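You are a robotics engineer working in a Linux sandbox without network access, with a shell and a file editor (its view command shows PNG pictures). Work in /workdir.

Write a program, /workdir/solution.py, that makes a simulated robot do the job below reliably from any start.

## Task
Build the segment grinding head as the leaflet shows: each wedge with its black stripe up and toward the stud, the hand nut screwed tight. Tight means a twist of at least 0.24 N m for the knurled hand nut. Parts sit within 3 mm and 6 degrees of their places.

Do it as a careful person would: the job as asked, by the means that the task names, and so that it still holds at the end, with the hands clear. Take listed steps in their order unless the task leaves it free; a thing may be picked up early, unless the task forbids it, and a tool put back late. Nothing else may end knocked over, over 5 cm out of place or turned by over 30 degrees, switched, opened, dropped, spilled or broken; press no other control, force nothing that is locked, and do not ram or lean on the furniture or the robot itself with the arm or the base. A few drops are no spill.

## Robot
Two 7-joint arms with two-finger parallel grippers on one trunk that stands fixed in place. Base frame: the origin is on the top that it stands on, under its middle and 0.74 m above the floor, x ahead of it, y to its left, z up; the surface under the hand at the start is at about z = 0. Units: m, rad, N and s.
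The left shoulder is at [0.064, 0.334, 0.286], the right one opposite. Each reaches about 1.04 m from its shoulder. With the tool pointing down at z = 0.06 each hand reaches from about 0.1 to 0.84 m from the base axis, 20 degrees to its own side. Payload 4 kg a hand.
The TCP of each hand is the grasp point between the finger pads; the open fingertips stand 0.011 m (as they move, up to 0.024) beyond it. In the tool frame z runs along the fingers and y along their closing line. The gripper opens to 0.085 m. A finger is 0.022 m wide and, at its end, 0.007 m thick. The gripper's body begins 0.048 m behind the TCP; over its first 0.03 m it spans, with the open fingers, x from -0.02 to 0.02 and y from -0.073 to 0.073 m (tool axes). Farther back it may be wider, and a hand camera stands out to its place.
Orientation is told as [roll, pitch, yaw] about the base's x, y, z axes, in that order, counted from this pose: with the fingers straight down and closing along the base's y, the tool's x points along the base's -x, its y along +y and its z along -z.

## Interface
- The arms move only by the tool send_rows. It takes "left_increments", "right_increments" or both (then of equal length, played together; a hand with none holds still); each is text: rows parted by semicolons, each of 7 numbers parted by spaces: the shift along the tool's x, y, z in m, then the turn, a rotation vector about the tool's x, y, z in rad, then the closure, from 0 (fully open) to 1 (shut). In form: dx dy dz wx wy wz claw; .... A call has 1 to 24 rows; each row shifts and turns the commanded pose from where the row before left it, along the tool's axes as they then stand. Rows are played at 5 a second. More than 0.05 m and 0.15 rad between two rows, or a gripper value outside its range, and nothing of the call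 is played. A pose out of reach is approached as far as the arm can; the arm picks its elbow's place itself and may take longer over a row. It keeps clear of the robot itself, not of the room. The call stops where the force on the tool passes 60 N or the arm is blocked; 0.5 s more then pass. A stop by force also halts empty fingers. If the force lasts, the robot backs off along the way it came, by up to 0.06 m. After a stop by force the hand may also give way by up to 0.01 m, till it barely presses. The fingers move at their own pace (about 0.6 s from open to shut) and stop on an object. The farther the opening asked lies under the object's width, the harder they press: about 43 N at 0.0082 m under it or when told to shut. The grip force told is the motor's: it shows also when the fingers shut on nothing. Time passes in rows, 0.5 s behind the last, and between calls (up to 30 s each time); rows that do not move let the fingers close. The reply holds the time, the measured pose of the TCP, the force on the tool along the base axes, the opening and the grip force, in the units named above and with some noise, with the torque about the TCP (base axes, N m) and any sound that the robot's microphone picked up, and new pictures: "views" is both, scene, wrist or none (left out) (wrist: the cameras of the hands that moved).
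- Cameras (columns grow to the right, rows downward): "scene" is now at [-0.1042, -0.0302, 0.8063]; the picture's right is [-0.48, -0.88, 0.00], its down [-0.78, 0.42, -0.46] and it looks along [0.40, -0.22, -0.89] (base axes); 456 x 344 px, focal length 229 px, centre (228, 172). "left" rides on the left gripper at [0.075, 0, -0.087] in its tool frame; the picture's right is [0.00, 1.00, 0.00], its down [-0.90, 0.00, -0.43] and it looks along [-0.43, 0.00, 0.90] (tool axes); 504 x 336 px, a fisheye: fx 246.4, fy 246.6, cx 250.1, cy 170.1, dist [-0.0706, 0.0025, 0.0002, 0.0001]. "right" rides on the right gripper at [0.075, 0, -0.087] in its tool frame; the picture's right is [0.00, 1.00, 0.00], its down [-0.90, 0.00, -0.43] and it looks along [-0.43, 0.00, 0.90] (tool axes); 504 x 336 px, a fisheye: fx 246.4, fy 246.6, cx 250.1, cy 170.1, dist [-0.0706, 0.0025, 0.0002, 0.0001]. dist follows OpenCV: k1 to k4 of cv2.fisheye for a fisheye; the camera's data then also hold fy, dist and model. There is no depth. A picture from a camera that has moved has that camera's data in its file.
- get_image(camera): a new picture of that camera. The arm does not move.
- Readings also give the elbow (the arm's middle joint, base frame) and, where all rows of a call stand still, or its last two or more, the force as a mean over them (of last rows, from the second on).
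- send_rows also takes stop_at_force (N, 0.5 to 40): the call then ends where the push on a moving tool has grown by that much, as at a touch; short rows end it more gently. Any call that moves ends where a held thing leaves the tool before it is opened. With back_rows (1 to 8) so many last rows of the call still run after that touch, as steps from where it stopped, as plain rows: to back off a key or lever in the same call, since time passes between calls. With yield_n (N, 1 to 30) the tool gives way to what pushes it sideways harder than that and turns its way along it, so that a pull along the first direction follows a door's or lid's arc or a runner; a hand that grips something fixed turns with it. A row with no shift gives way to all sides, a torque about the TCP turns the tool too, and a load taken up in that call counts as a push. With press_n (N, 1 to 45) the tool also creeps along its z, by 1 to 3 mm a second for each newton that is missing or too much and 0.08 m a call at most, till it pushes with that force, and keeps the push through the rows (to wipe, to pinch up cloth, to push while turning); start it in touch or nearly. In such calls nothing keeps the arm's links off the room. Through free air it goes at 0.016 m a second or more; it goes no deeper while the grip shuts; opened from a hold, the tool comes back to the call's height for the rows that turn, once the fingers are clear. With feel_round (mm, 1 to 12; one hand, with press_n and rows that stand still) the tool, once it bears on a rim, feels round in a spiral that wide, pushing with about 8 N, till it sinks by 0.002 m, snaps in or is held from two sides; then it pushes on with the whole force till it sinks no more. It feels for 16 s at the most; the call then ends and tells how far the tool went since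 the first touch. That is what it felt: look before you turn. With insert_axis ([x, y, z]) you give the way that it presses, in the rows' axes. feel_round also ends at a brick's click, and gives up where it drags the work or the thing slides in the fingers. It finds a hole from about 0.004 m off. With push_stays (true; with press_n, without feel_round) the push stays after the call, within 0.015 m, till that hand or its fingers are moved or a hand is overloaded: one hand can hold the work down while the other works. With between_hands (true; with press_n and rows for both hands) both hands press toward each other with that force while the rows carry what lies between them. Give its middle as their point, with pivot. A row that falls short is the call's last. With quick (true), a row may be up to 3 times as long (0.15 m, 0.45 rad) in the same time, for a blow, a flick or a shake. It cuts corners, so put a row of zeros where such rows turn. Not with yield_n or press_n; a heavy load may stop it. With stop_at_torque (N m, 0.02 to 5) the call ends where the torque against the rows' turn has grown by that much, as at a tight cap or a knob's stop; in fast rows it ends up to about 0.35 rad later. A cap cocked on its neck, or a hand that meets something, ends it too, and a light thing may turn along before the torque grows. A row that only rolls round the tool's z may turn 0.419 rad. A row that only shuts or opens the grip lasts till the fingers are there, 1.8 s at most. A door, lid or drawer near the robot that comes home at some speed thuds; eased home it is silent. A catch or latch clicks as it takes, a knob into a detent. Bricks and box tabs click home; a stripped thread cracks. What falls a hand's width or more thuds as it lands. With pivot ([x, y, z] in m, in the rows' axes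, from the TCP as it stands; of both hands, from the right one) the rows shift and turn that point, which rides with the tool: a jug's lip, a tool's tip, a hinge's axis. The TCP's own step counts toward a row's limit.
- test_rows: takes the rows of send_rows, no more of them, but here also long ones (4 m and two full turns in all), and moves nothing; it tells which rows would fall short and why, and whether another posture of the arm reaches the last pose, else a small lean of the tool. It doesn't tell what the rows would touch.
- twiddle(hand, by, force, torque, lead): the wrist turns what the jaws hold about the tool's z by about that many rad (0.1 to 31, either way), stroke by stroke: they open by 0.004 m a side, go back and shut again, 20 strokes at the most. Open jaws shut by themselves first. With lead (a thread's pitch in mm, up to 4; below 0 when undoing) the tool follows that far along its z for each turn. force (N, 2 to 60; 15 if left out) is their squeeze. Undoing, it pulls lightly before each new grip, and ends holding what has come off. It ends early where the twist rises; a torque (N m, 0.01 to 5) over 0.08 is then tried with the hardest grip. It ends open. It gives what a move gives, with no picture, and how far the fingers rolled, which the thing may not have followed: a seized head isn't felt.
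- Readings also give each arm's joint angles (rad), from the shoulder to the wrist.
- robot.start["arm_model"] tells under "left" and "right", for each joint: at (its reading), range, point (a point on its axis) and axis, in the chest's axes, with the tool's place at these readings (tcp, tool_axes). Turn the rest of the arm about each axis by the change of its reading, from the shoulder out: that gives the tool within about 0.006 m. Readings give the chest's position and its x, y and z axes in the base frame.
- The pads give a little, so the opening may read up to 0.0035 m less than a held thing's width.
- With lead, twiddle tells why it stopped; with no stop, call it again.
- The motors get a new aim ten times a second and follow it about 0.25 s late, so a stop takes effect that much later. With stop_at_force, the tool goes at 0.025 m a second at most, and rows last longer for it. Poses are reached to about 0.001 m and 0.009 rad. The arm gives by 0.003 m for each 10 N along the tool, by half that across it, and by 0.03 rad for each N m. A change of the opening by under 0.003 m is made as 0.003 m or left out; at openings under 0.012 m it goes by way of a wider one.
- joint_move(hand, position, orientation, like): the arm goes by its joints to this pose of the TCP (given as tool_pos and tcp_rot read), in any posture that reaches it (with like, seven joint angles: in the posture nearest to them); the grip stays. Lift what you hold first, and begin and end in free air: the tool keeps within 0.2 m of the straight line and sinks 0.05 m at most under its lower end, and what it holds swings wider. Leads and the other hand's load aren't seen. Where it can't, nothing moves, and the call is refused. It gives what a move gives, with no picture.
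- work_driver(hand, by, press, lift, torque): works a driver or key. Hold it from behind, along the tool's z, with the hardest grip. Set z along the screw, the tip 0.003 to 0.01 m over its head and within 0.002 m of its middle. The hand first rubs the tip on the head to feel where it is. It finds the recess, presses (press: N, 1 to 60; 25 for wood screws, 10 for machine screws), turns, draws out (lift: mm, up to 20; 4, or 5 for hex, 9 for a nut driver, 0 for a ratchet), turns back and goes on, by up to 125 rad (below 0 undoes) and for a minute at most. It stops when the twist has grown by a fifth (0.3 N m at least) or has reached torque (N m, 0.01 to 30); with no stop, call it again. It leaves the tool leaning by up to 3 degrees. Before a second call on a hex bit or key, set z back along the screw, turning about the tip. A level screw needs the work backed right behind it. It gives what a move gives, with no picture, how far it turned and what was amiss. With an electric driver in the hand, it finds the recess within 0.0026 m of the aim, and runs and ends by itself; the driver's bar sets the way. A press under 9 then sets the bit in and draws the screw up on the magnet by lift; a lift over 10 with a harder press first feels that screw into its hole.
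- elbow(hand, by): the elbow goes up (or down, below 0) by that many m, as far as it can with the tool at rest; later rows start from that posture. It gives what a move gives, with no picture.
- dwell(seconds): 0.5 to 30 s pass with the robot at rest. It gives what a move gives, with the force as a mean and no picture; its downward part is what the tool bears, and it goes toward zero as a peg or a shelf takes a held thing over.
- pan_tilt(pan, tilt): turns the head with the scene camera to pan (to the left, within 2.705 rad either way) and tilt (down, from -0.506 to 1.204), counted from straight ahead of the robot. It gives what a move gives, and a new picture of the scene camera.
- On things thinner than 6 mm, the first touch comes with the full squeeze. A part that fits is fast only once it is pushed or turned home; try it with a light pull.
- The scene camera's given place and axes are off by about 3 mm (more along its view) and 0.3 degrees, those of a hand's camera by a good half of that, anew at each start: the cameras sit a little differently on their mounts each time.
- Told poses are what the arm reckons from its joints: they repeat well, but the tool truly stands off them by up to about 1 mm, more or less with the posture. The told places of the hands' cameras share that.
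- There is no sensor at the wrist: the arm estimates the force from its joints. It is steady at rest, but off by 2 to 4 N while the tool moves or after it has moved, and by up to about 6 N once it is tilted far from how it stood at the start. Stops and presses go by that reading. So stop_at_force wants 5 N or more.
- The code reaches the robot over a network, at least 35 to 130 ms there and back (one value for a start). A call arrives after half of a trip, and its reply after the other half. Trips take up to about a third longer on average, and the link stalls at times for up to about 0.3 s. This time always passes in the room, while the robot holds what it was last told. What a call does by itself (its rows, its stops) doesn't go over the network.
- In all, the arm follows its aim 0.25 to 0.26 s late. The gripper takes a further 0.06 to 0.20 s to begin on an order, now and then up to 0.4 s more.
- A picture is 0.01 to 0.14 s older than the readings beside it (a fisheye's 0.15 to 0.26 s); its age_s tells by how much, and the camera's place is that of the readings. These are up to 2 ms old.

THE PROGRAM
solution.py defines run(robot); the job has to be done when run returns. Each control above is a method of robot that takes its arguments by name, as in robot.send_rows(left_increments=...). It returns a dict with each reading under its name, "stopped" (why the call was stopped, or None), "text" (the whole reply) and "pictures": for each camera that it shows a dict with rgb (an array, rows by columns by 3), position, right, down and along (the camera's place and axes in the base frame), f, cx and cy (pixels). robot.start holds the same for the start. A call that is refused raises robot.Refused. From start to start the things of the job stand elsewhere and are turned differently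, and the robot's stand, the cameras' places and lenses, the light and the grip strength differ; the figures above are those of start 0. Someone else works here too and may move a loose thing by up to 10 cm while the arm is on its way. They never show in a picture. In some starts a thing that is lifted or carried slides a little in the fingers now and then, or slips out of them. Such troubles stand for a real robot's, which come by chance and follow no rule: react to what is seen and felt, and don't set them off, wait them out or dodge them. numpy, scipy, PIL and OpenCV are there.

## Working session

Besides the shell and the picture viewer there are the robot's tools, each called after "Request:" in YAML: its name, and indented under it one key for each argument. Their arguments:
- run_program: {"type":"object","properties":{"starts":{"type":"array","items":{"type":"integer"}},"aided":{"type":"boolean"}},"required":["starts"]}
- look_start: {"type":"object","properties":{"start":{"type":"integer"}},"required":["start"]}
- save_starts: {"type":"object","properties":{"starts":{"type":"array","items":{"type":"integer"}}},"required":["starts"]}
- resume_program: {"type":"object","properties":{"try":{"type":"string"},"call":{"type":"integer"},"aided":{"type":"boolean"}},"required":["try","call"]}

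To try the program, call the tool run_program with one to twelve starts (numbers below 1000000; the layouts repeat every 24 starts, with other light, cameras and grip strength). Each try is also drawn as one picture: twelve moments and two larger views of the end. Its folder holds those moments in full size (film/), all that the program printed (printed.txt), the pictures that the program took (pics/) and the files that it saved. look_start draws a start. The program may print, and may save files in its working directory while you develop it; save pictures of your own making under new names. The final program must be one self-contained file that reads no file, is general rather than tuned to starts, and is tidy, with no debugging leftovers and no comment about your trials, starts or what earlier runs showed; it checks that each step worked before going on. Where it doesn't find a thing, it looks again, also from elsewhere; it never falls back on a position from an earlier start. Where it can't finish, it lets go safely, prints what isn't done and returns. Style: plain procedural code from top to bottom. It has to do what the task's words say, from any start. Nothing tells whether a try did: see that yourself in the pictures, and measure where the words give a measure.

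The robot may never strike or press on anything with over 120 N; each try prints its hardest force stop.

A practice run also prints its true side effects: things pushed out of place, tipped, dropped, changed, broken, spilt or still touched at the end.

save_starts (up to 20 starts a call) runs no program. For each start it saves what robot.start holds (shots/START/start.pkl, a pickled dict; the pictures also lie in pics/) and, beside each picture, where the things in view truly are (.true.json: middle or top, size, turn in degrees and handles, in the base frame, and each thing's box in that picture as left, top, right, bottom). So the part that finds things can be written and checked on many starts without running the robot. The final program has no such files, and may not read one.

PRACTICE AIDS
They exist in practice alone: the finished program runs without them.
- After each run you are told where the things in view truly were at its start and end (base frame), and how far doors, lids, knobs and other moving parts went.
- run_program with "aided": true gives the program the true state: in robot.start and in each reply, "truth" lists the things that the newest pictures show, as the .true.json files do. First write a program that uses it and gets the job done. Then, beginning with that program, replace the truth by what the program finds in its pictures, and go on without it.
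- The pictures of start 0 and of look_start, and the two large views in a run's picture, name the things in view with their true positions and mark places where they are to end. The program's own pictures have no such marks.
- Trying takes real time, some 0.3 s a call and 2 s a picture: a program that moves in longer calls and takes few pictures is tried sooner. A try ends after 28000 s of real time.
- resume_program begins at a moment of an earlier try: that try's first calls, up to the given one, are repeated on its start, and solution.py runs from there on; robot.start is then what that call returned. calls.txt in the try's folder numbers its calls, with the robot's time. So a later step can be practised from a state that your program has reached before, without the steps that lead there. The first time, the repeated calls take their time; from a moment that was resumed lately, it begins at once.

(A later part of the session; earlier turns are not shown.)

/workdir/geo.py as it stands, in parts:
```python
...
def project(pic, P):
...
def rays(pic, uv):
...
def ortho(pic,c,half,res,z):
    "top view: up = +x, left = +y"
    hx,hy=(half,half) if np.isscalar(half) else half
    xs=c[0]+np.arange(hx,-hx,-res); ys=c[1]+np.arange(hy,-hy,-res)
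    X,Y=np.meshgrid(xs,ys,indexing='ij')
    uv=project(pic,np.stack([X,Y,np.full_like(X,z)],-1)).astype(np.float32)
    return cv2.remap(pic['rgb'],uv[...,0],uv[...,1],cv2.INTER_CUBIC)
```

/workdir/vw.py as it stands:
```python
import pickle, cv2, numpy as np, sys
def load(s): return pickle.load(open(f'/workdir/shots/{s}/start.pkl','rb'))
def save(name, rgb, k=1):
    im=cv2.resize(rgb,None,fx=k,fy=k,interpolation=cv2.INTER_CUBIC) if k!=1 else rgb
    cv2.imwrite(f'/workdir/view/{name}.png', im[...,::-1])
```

Request:
run_program:
  starts: [6]
  aided: true

```text
start 6: the program ran to its end; ended at 29 s after 32 calls; force stops 0; side effects: none; picture: runs/005_start6/film.png
truly, at the start (base frame, m): grinding segment middle [0.334, 0.188, 0.043], turned 37.0 degrees; brass wedge middle [0.113, -0.216, 0.02], turned -112.0 degrees; grinding segment middle [0.262, 0.194, 0.043], turned 49.0 degrees; brass wedge middle [0.357, -0.231, 0.02], turned 3.0 degrees; grinding segment middle [0.284, 0.375, 0.043], turned 108.0 degrees; brass wedge middle [0.114, 0.026, 0.02], turned 37.0 degrees; grinding segment middle [0.009, 0.217, 0.043], turned -143.0 degrees; brass wedge middle [0.137, -0.31, 0.02], turned -64.0 degrees; grinding segment middle [0.383, 0.402, 0.043], turned 93.0 degrees; brass wedge middle [0.374, 0.106, 0.02], turned -53.0 degrees; grinding segment middle [0.083, 0.11, 0.043], turned -97.0 degrees; brass wedge middle [0.394, 0.177, 0.02], turned 29.0 degrees; drive pin middle [0.204, -0.162, 0.029], turned -175.0 degrees; drive pin middle [0.263, -0.157, 0.029], turned -175.0 degrees; nylon sleeve middle [0.081, -0.117, 0.007], turned -113.0 degrees; clamp disc middle [0.164, 0.455, 0.013], turned -160.0 degrees
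truly, at the end (base frame, m): grinding segment middle [0.334, 0.188, 0.043], turned 37.0 degrees; brass wedge middle [0.113, -0.216, 0.02], turned -112.0 degrees; grinding segment middle [0.262, 0.194, 0.043], turned 49.0 degrees; brass wedge middle [0.357, -0.231, 0.02], turned 3.0 degrees; grinding segment middle [0.284, 0.375, 0.043], turned 108.0 degrees; brass wedge middle [0.114, 0.026, 0.02], turned 37.0 degrees; grinding segment middle [0.009, 0.217, 0.043], turned -143.0 degrees; brass wedge middle [0.137, -0.31, 0.02], turned -64.0 degrees; grinding segment middle [0.383, 0.402, 0.043], turned 93.0 degrees; brass wedge middle [0.374, 0.106, 0.02], turned -53.0 degrees; grinding segment middle [0.083, 0.11, 0.043], turned -97.0 degrees; brass wedge middle [0.394, 0.177, 0.02], turned 29.0 degrees; drive pin middle [0.204, -0.162, 0.029], turned -175.0 degrees; drive pin middle [0.263, -0.157, 0.029], turned -175.0 degrees; nylon sleeve middle [0.081, -0.117, 0.007], turned -113.0 degrees; clamp disc middle [0.164, 0.455, 0.013], turned -160.0 degrees
[0.5336, -0.0601, 0.2535] 1.6 1.7505466938018799 ['stopped', 'text', 'taken', 'truth', 'pictures']
[0.5339, 0.031, 0.2538] 3.0 1.5048863887786865 ['stopped', 'text', 'taken', 'truth', 'pictures']
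[0.5343, 0.1195, 0.2537] 4.3 1.5508551597595215 ['stopped', 'text', 'taken', 'truth', 'pictures']
[0.5334, 0.1999, 0.2539] 5.5 1.5819737911224365 ['stopped', 'text', 'taken', 'truth', 'pictures']
[0.5036, 0.1995, 0.2076] 8.6 2.2912113666534424 ['stopped', 'text', 'taken', 'truth', 'pictures']
[0.4794, 0.1197, 0.1696] 10.0 1.8495070934295654 ['stopped', 'text', 'taken', 'truth', 'pictures']
[0.4806, 0.0306, 0.1707] 11.2 1.8017752170562744 ['stopped', 'text', 'taken', 'truth', 'pictures']
[0.4796, -0.0604, 0.1698] 12.5 1.4476532936096191 ['stopped', 'text', 'taken', 'truth', 'pictures']
[0.33, 0.0709, 0.1989] 14.3 1.7347004413604736 ['stopped', 'text', 'taken', 'truth', 'pictures']
[0.2994, 0.0703, 0.1298] 15.3 1.3731868267059326 ['stopped', 'text', 'taken', 'truth', 'pictures']
[0.2207, 0.0701, 0.151] 16.8 1.496706247329712 ['stopped', 'text', 'taken', 'truth', 'pictures']
[0.3292, -0.201, 0.2013] 19.2 1.994492530822754 ['stopped', 'text', 'taken', 'truth', 'pictures']
[0.3796, -0.2296, 0.0698] 20.8 1.601332664489746 ['stopped', 'text', 'taken', 'truth', 'pictures']
[0.3583, -0.2298, 0.0693] 23.0 2.0318899154663086 ['stopped', 'text', 'taken', 'truth', 'pictures']
[0.3561, -0.2301, 0.0708] 26.7 2.5467381477355957 ['stopped', 'text', 'taken', 'truth', 'pictures']
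[0.2803, -0.2003, 0.09] 29.0 1.7947776317596436 ['stopped', 'text', 'taken', 'truth', 'pictures']
```

```bash
cd /workdir; ls runs/005*/ runs/005*/pics | head -40; head -5 runs/005*/calls.txt | cut -c1-300
```

```text
runs/005_start6/:
calls.txt
ex1.pkl
film
film.png
pics
printed.txt
solution.py

runs/005_start6/pics:
000_left.json
000_left.png
000_right.json
000_right.png
000_scene.json
000_scene.png
002_right.json
002_right.png
004_right.json
004_right.png
006_right.json
006_right.png
009_right.json
009_right.png
011_right.json
011_right.png
013_right.json
013_right.png
016_right.json
016_right.png
018_right.json
018_right.png
020_right.json
020_right.png
022_right.json
022_right.png
025_right.json
025_right.png
027_right.json
027_right.png
1 1.6 s send_rows
2 1.6 s get_image
3 3.0 s send_rows
4 3.1 s get_image
5 4.3 s send_rows
```

```bash
cd /workdir; python3 -c "
from vw import *; from geo import *
P=pickle.load(open('runs/005_start6/ex1.pkl','rb'))
n=np.array([-.84,0,.54]); u=np.array([.54,0,.84])
ims=[p['rgb'][::-1,::-1] for p in P[:8]]
save('a',np.vstack([np.hstack([ims[3],ims[2]]),np.hstack([ims[1],ims[0]])]),2)
save('b',np.vstack([np.hstack([ims[4],ims[5]]),np.hstack([ims[6],ims[7]])]),2)
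ims=[p['rgb'] for p in P[8:]]
save('c',np.vstack([np.hstack(ims[0:2]),np.hstack(ims[2:4])]),2)
save('d',np.vstack([np.hstack(ims[4:6]),np.hstack(ims[6:8])]),2)
"
```

```text
(no output)
```

View /workdir/view/a.png

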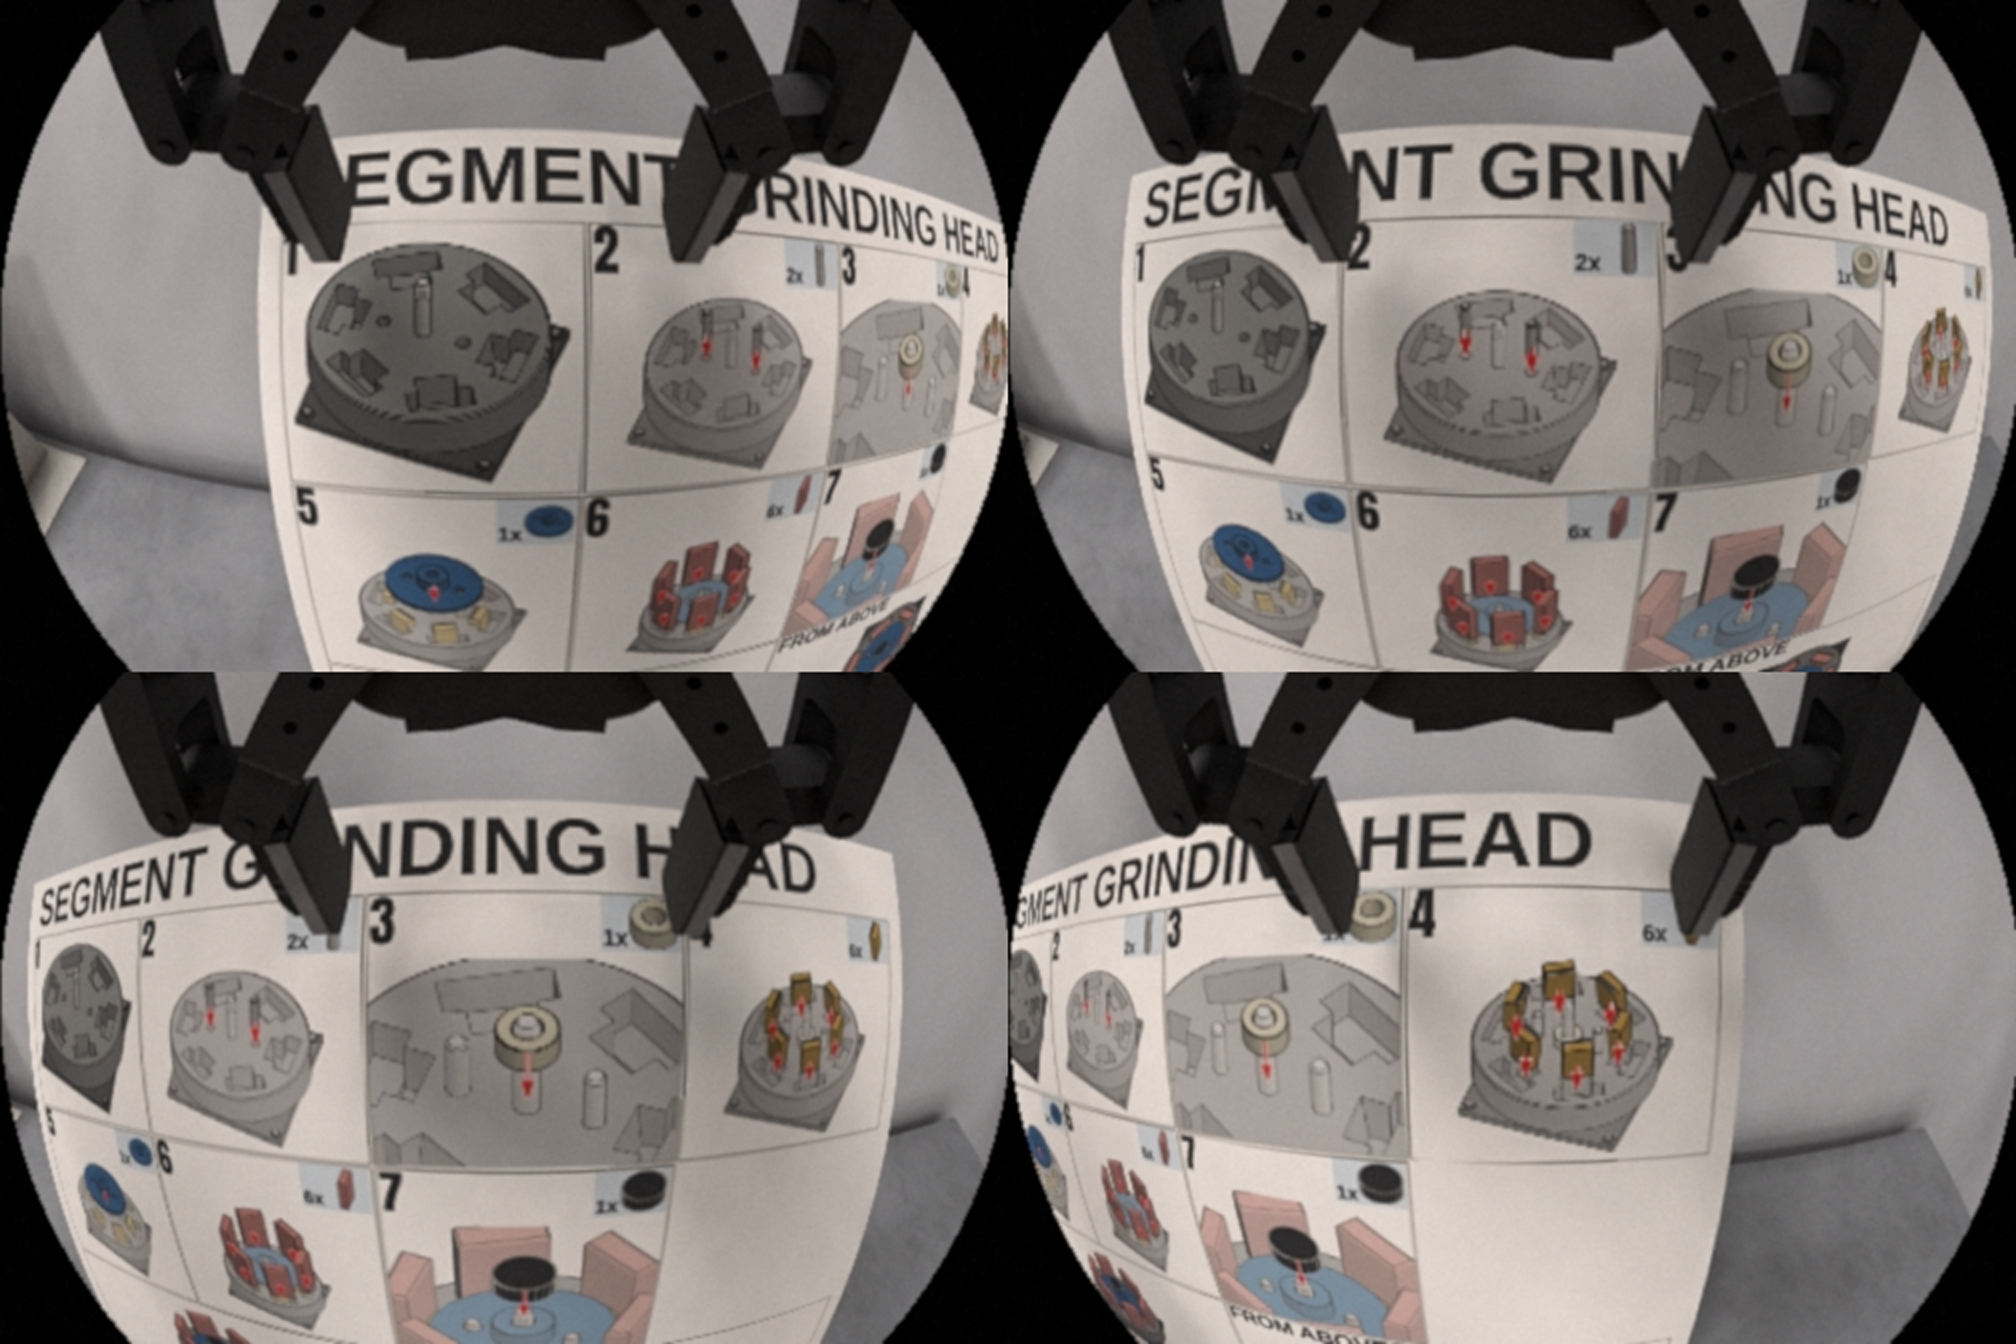

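View /workdir/view/b.png

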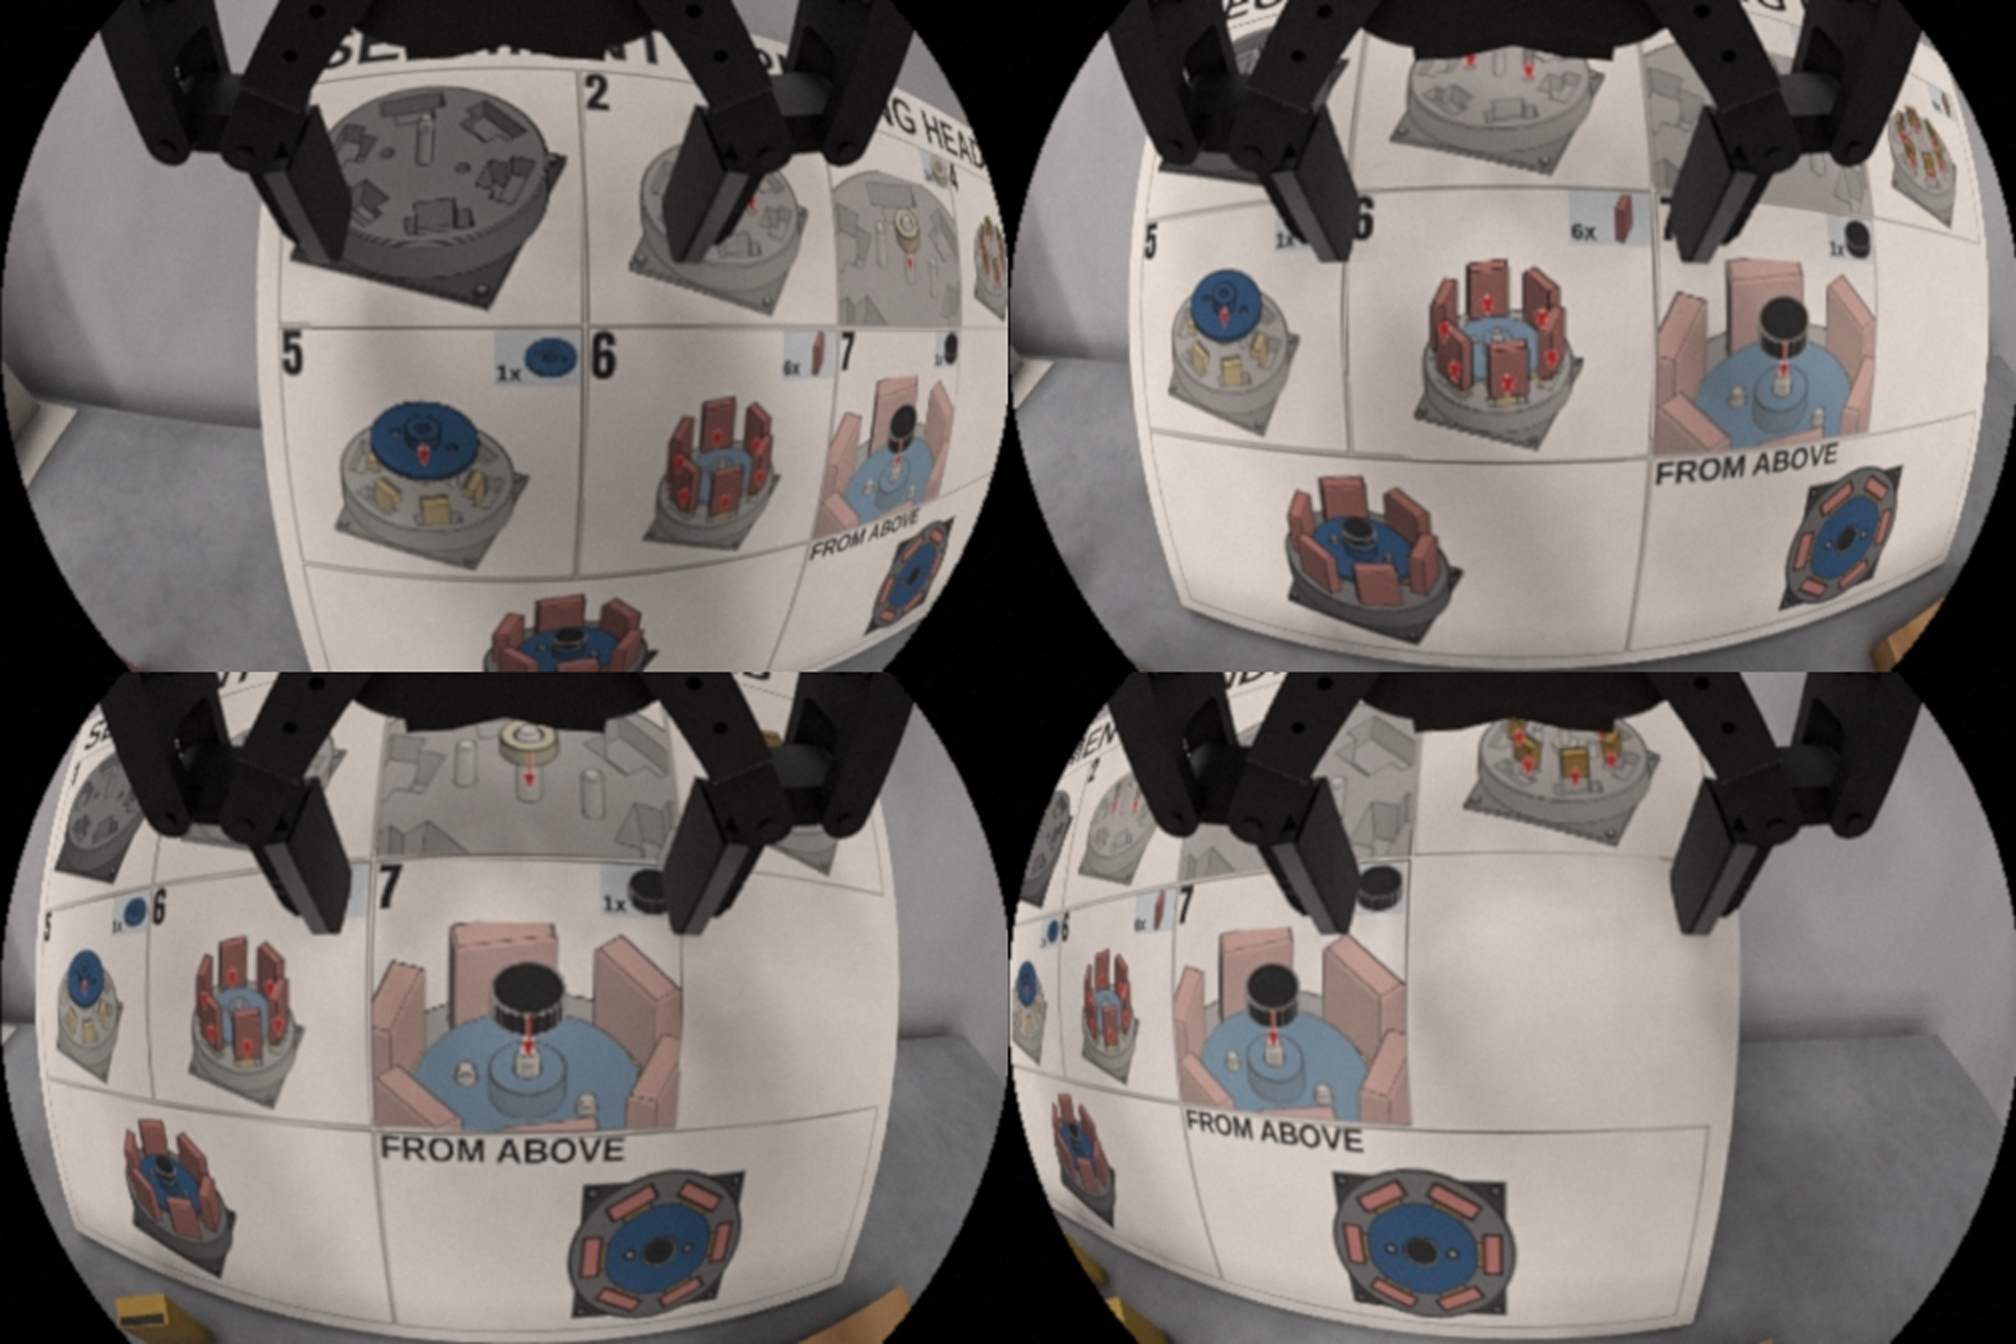

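View /workdir/view/c.png

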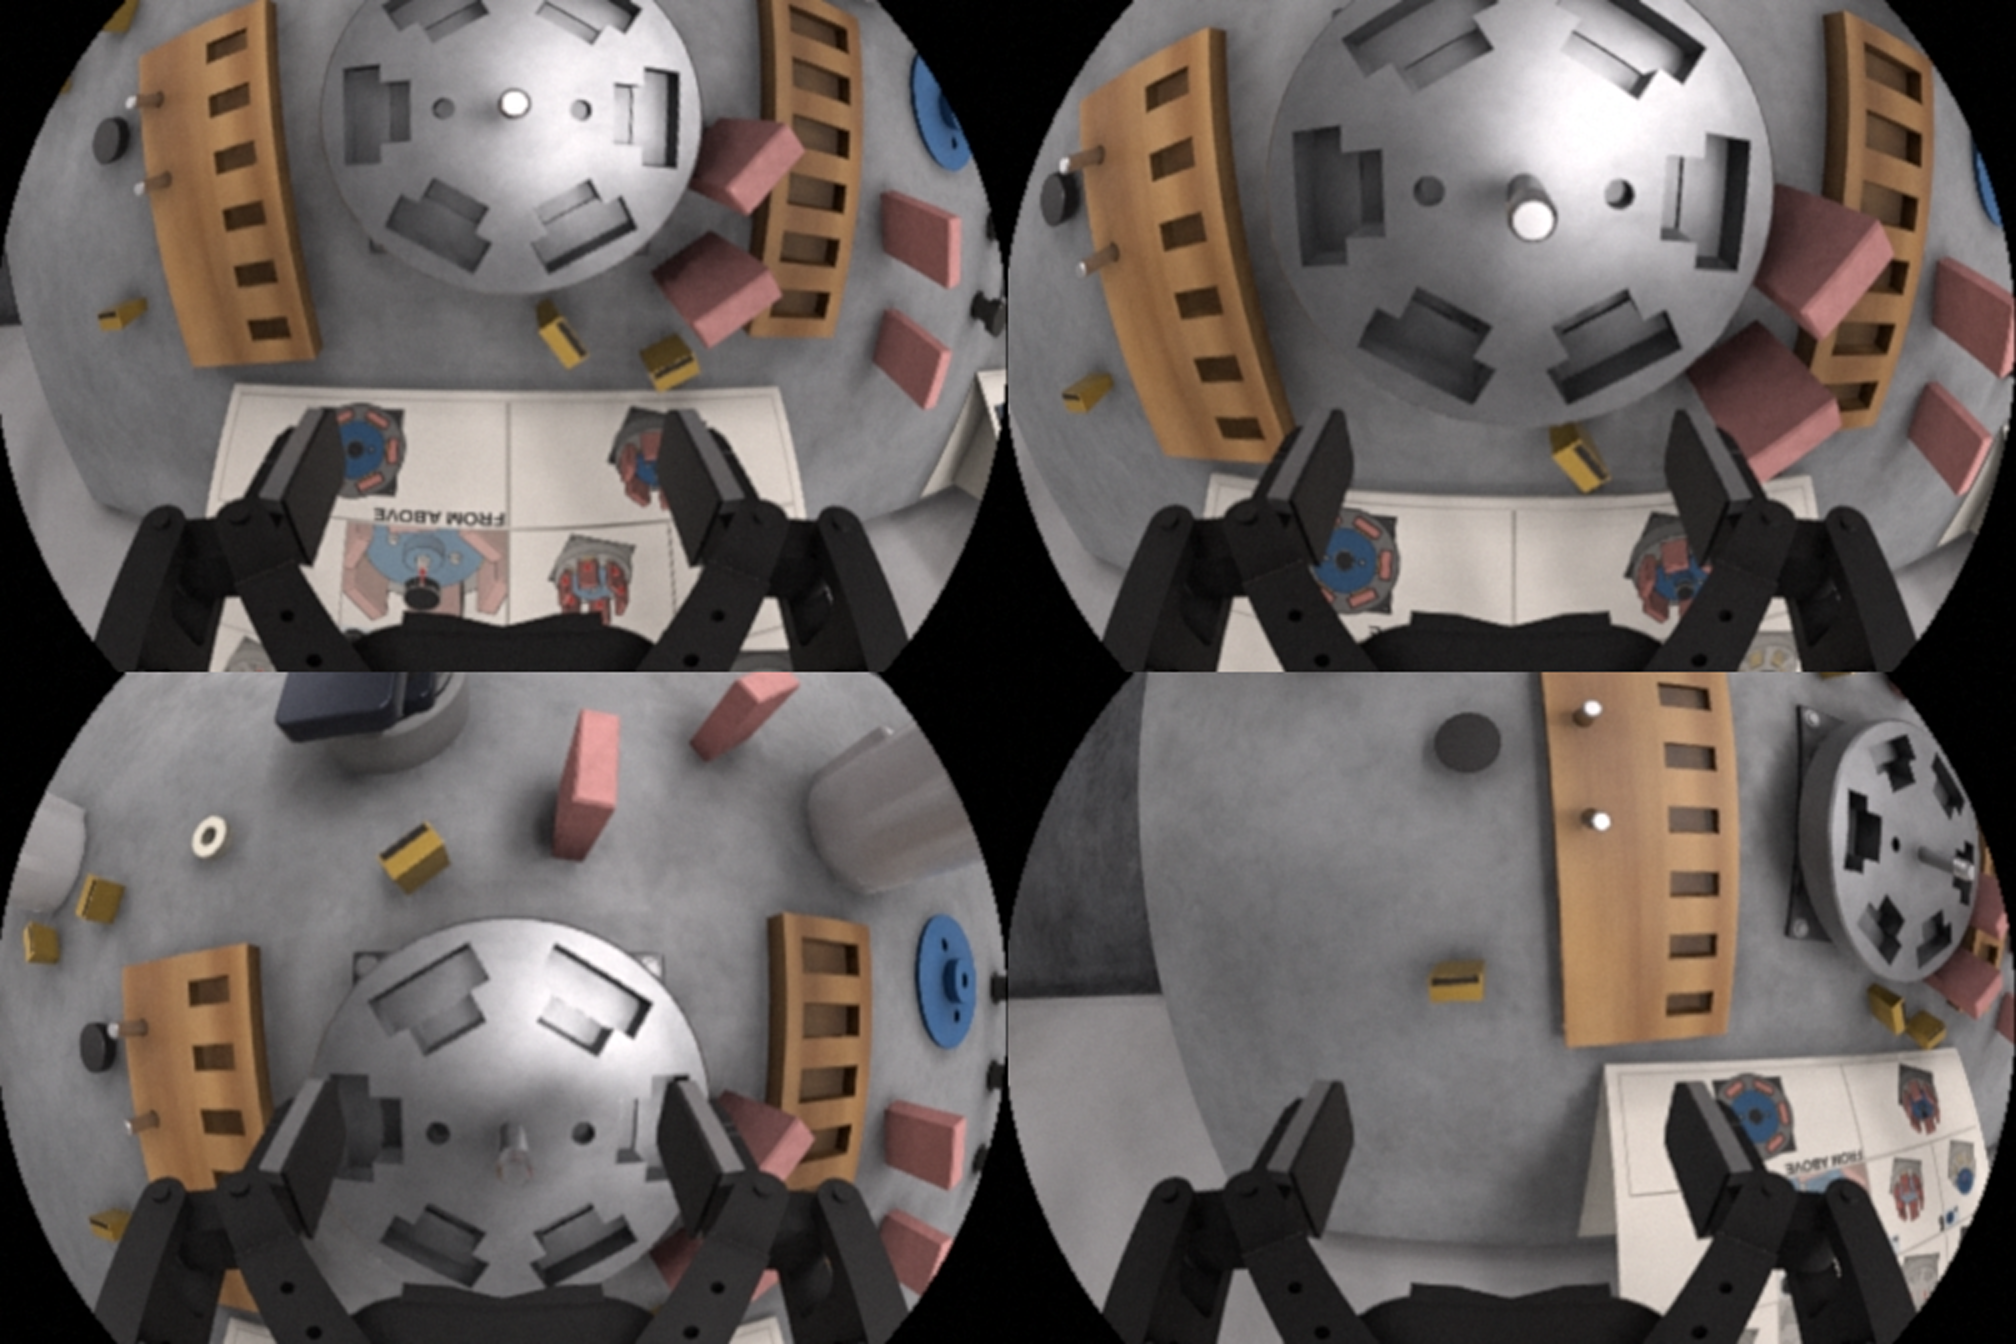

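View /workdir/view/d.png

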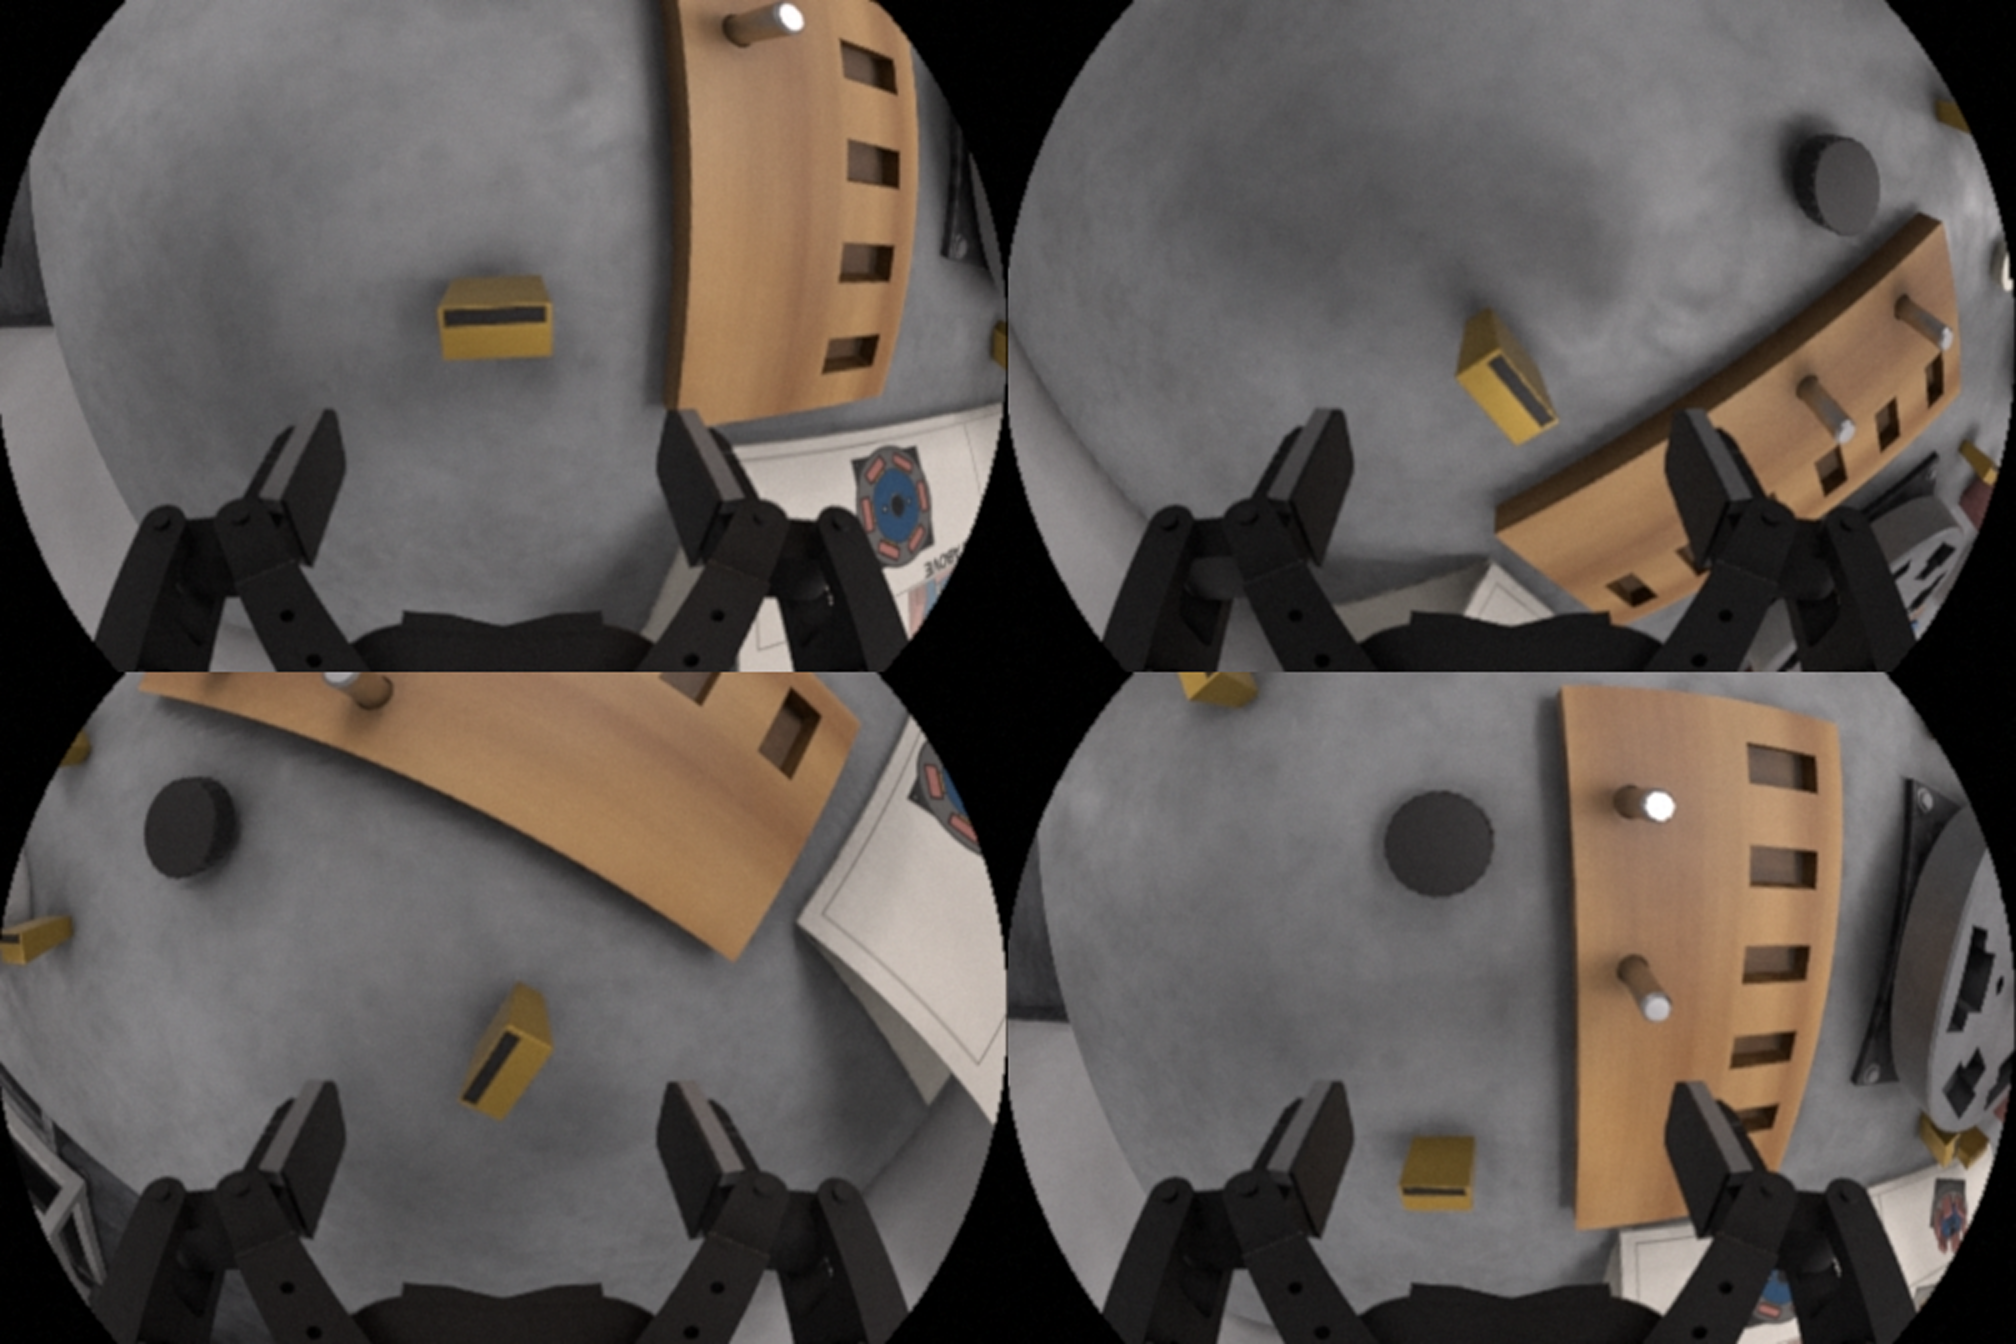

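```bash
cd /workdir; python3 -c "
from vw import *; from geo import *
P=pickle.load(open('runs/005_start6/ex1.pkl','rb'))
def tri(obs):
    A=np.zeros((3,3));b=np.zeros(3)
    for p,uv in obs:
        d=rays(p,np.array(uv,float)); M=np.eye(3)-np.outer(d,d); A+=M; b+=M@p['position']
    X=np.linalg.solve(A,b); return X.round(4),[ (project(p,X)-uv).round(1) for p,uv in obs]
f=lambda x,y:((x%1008+.5)/2-.5,(y%672+.5)/2-.5)
print(tri([(P[8],f(443,108)),(P[9],f(1429,191)),(P[10],f(437,1133)),(P[11],f(1896,844))]))
print(tri([(P[8],f(581,110)),(P[9],f(1619,193)),(P[10],f(583,1133))]))
print('stud',tri([(P[8],f(514,103)),(P[9],f(1532,218)),(P[11],f(1966,866))]))
print('pin',tri([(P[15],f(1659,805)),(P[11],f(1592,709)),(P[9],f(1067,163))]))
print('rack',tri([(P[15],f(1578,1228)),(P[11],f(1567,1045)),(P[12],f(680,428)),(P[14],f(736,960))]))
c=[0.2455,0.0735]
a=ortho(P[9],c,0.11,0.00025,0.046);b=ortho(P[10],c,0.11,0.00025,0.046)
save('a',np.hstack([a,b]))
"
```

```text
(array([0.2459, 0.0433, 0.0522]), [array([-0.2,  0. ]), array([-0.1, -0.7]), array([0.7, 2.2]), array([-0.3, -1.2])])
(array([0.2466, 0.1088, 0.0456]), [array([-0.1,  0.2]), array([-0.8, -1. ]), array([0.7, 0.5])])
stud (array([0.2462, 0.0754, 0.0994]), [array([-0.2, -0.1]), array([-0.1, -1.8]), array([0.1, 0.8])])
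pin (array([ 0.2045, -0.1602,  0.0445]), [array([-0.8, -0.6]), array([ 0.5, -0.6]), array([0.1, 0.9])])
rack (array([ 0.4057, -0.1645,  0.0166]), [array([-0.5,  1.1]), array([0.3, 0.5]), array([-1. , -1.2]), array([-0.3, -1.8])])
```

View /workdir/view/a.png

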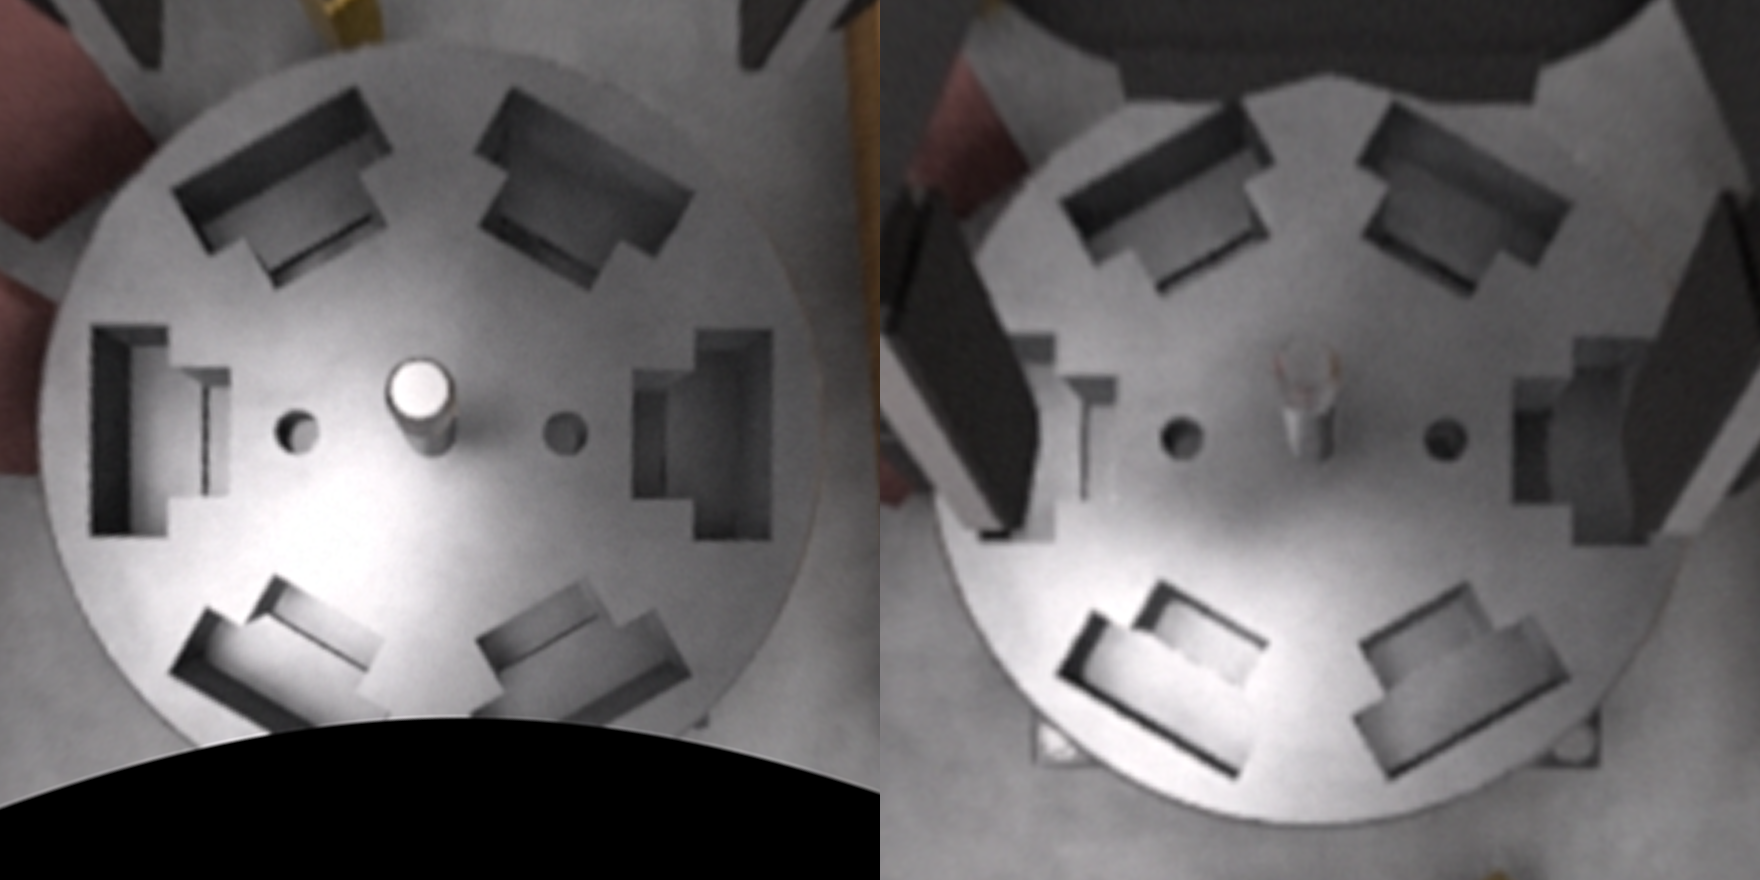

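```bash
cd /workdir; python3 -c "
from vw import *; from geo import *
np.set_printoptions(precision=4,suppress=True)
for s in (0,6):
  d=load(s)
  for h in ('left','right'):
    m=d['arm_model'][h]; P=np.array(m['point']); A=np.array(m['axis']); A/=np.linalg.norm(A,axis=1)[:,None]; t=np.array(m['tcp']); X=np.array(m['tool_axes'])
    for i in range(7):
        R=Rot.from_rotvec(-A[i]*m['at'][i]).as_matrix()
        P[i+1:]=(P[i+1:]-P[i])@R.T+P[i]; A[i+1:]=A[i+1:]@R.T; t=R@(t-P[i])+P[i]; X=X@R.T
    print(h); print(np.hstack([P,A])); print(t); print(X)
"
```

```text
left
[[ 0.06    0.33   -0.1283  0.      0.     -1.    ]
 [ 0.06    0.3354  0.      0.      1.      0.    ]
 [ 0.06    0.3418  0.2105  0.     -0.      1.    ]
 [ 0.06    0.3354  0.4208 -0.0001  1.     -0.    ]
 [ 0.06    0.329   0.6293 -0.0001  0.      1.    ]
 [ 0.06    0.3288  0.7352 -0.0002  1.      0.    ]
 [ 0.06    0.3286  0.9026 -0.     -0.      1.    ]]
[0.06   0.3286 1.0447]
[[-1.     -0.0001 -0.    ]
 [ 0.0001 -1.     -0.    ]
 [-0.     -0.      1.    ]]
right
[[ 0.06   -0.33   -0.1283  0.      0.      1.    ]
 [ 0.06   -0.3354  0.     -0.      1.      0.    ]
 [ 0.06   -0.3418  0.2105  0.0001  0.     -1.    ]
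 [ 0.0599 -0.3354  0.4208 -0.      1.      0.    ]
 [ 0.06   -0.329   0.6293  0.0002  0.0001 -1.    ]
 [ 0.0599 -0.3289  0.7352 -0.0001  1.      0.    ]
 [ 0.0598 -0.3287  0.9026  0.0001  0.     -1.    ]]
[ 0.0598 -0.3286  1.0447]
[[-1.     -0.     -0.0001]
 [ 0.     -1.     -0.    ]
 [-0.0001 -0.      1.    ]]
left
[[ 0.06    0.33   -0.1283  0.      0.     -1.    ]
 [ 0.06    0.3354  0.      0.      1.      0.    ]
 [ 0.06    0.3418  0.2104  0.     -0.      1.    ]
 [ 0.06    0.3354  0.4208 -0.      1.      0.    ]
 [ 0.0601  0.329   0.6293  0.     -0.      1.    ]
 [ 0.0601  0.3288  0.7351  0.      1.      0.    ]
 [ 0.06    0.3287  0.9026  0.0001 -0.      1.    ]]
[0.0601 0.3287 1.0446]
[[-1.      0.      0.0001]
 [-0.     -1.     -0.    ]
 [ 0.0001 -0.      1.    ]]
right
[[ 0.06   -0.33   -0.1283  0.      0.      1.    ]
 [ 0.0601 -0.3354 -0.     -0.0001  1.      0.    ]
 [ 0.06   -0.3417  0.2104  0.0001  0.     -1.    ]
 [ 0.0599 -0.3354  0.4207 -0.0001  1.     -0.    ]
 [ 0.0599 -0.329   0.6292  0.0002  0.     -1.    ]
 [ 0.0599 -0.3288  0.7351 -0.0001  1.     -0.    ]
 [ 0.0598 -0.3287  0.9026  0.0001 -0.     -1.    ]]
[ 0.0599 -0.3286  1.0446]
[[-1.     -0.0001 -0.0001]
 [ 0.0001 -1.      0.    ]
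 [-0.0001  0.      1.    ]]
```

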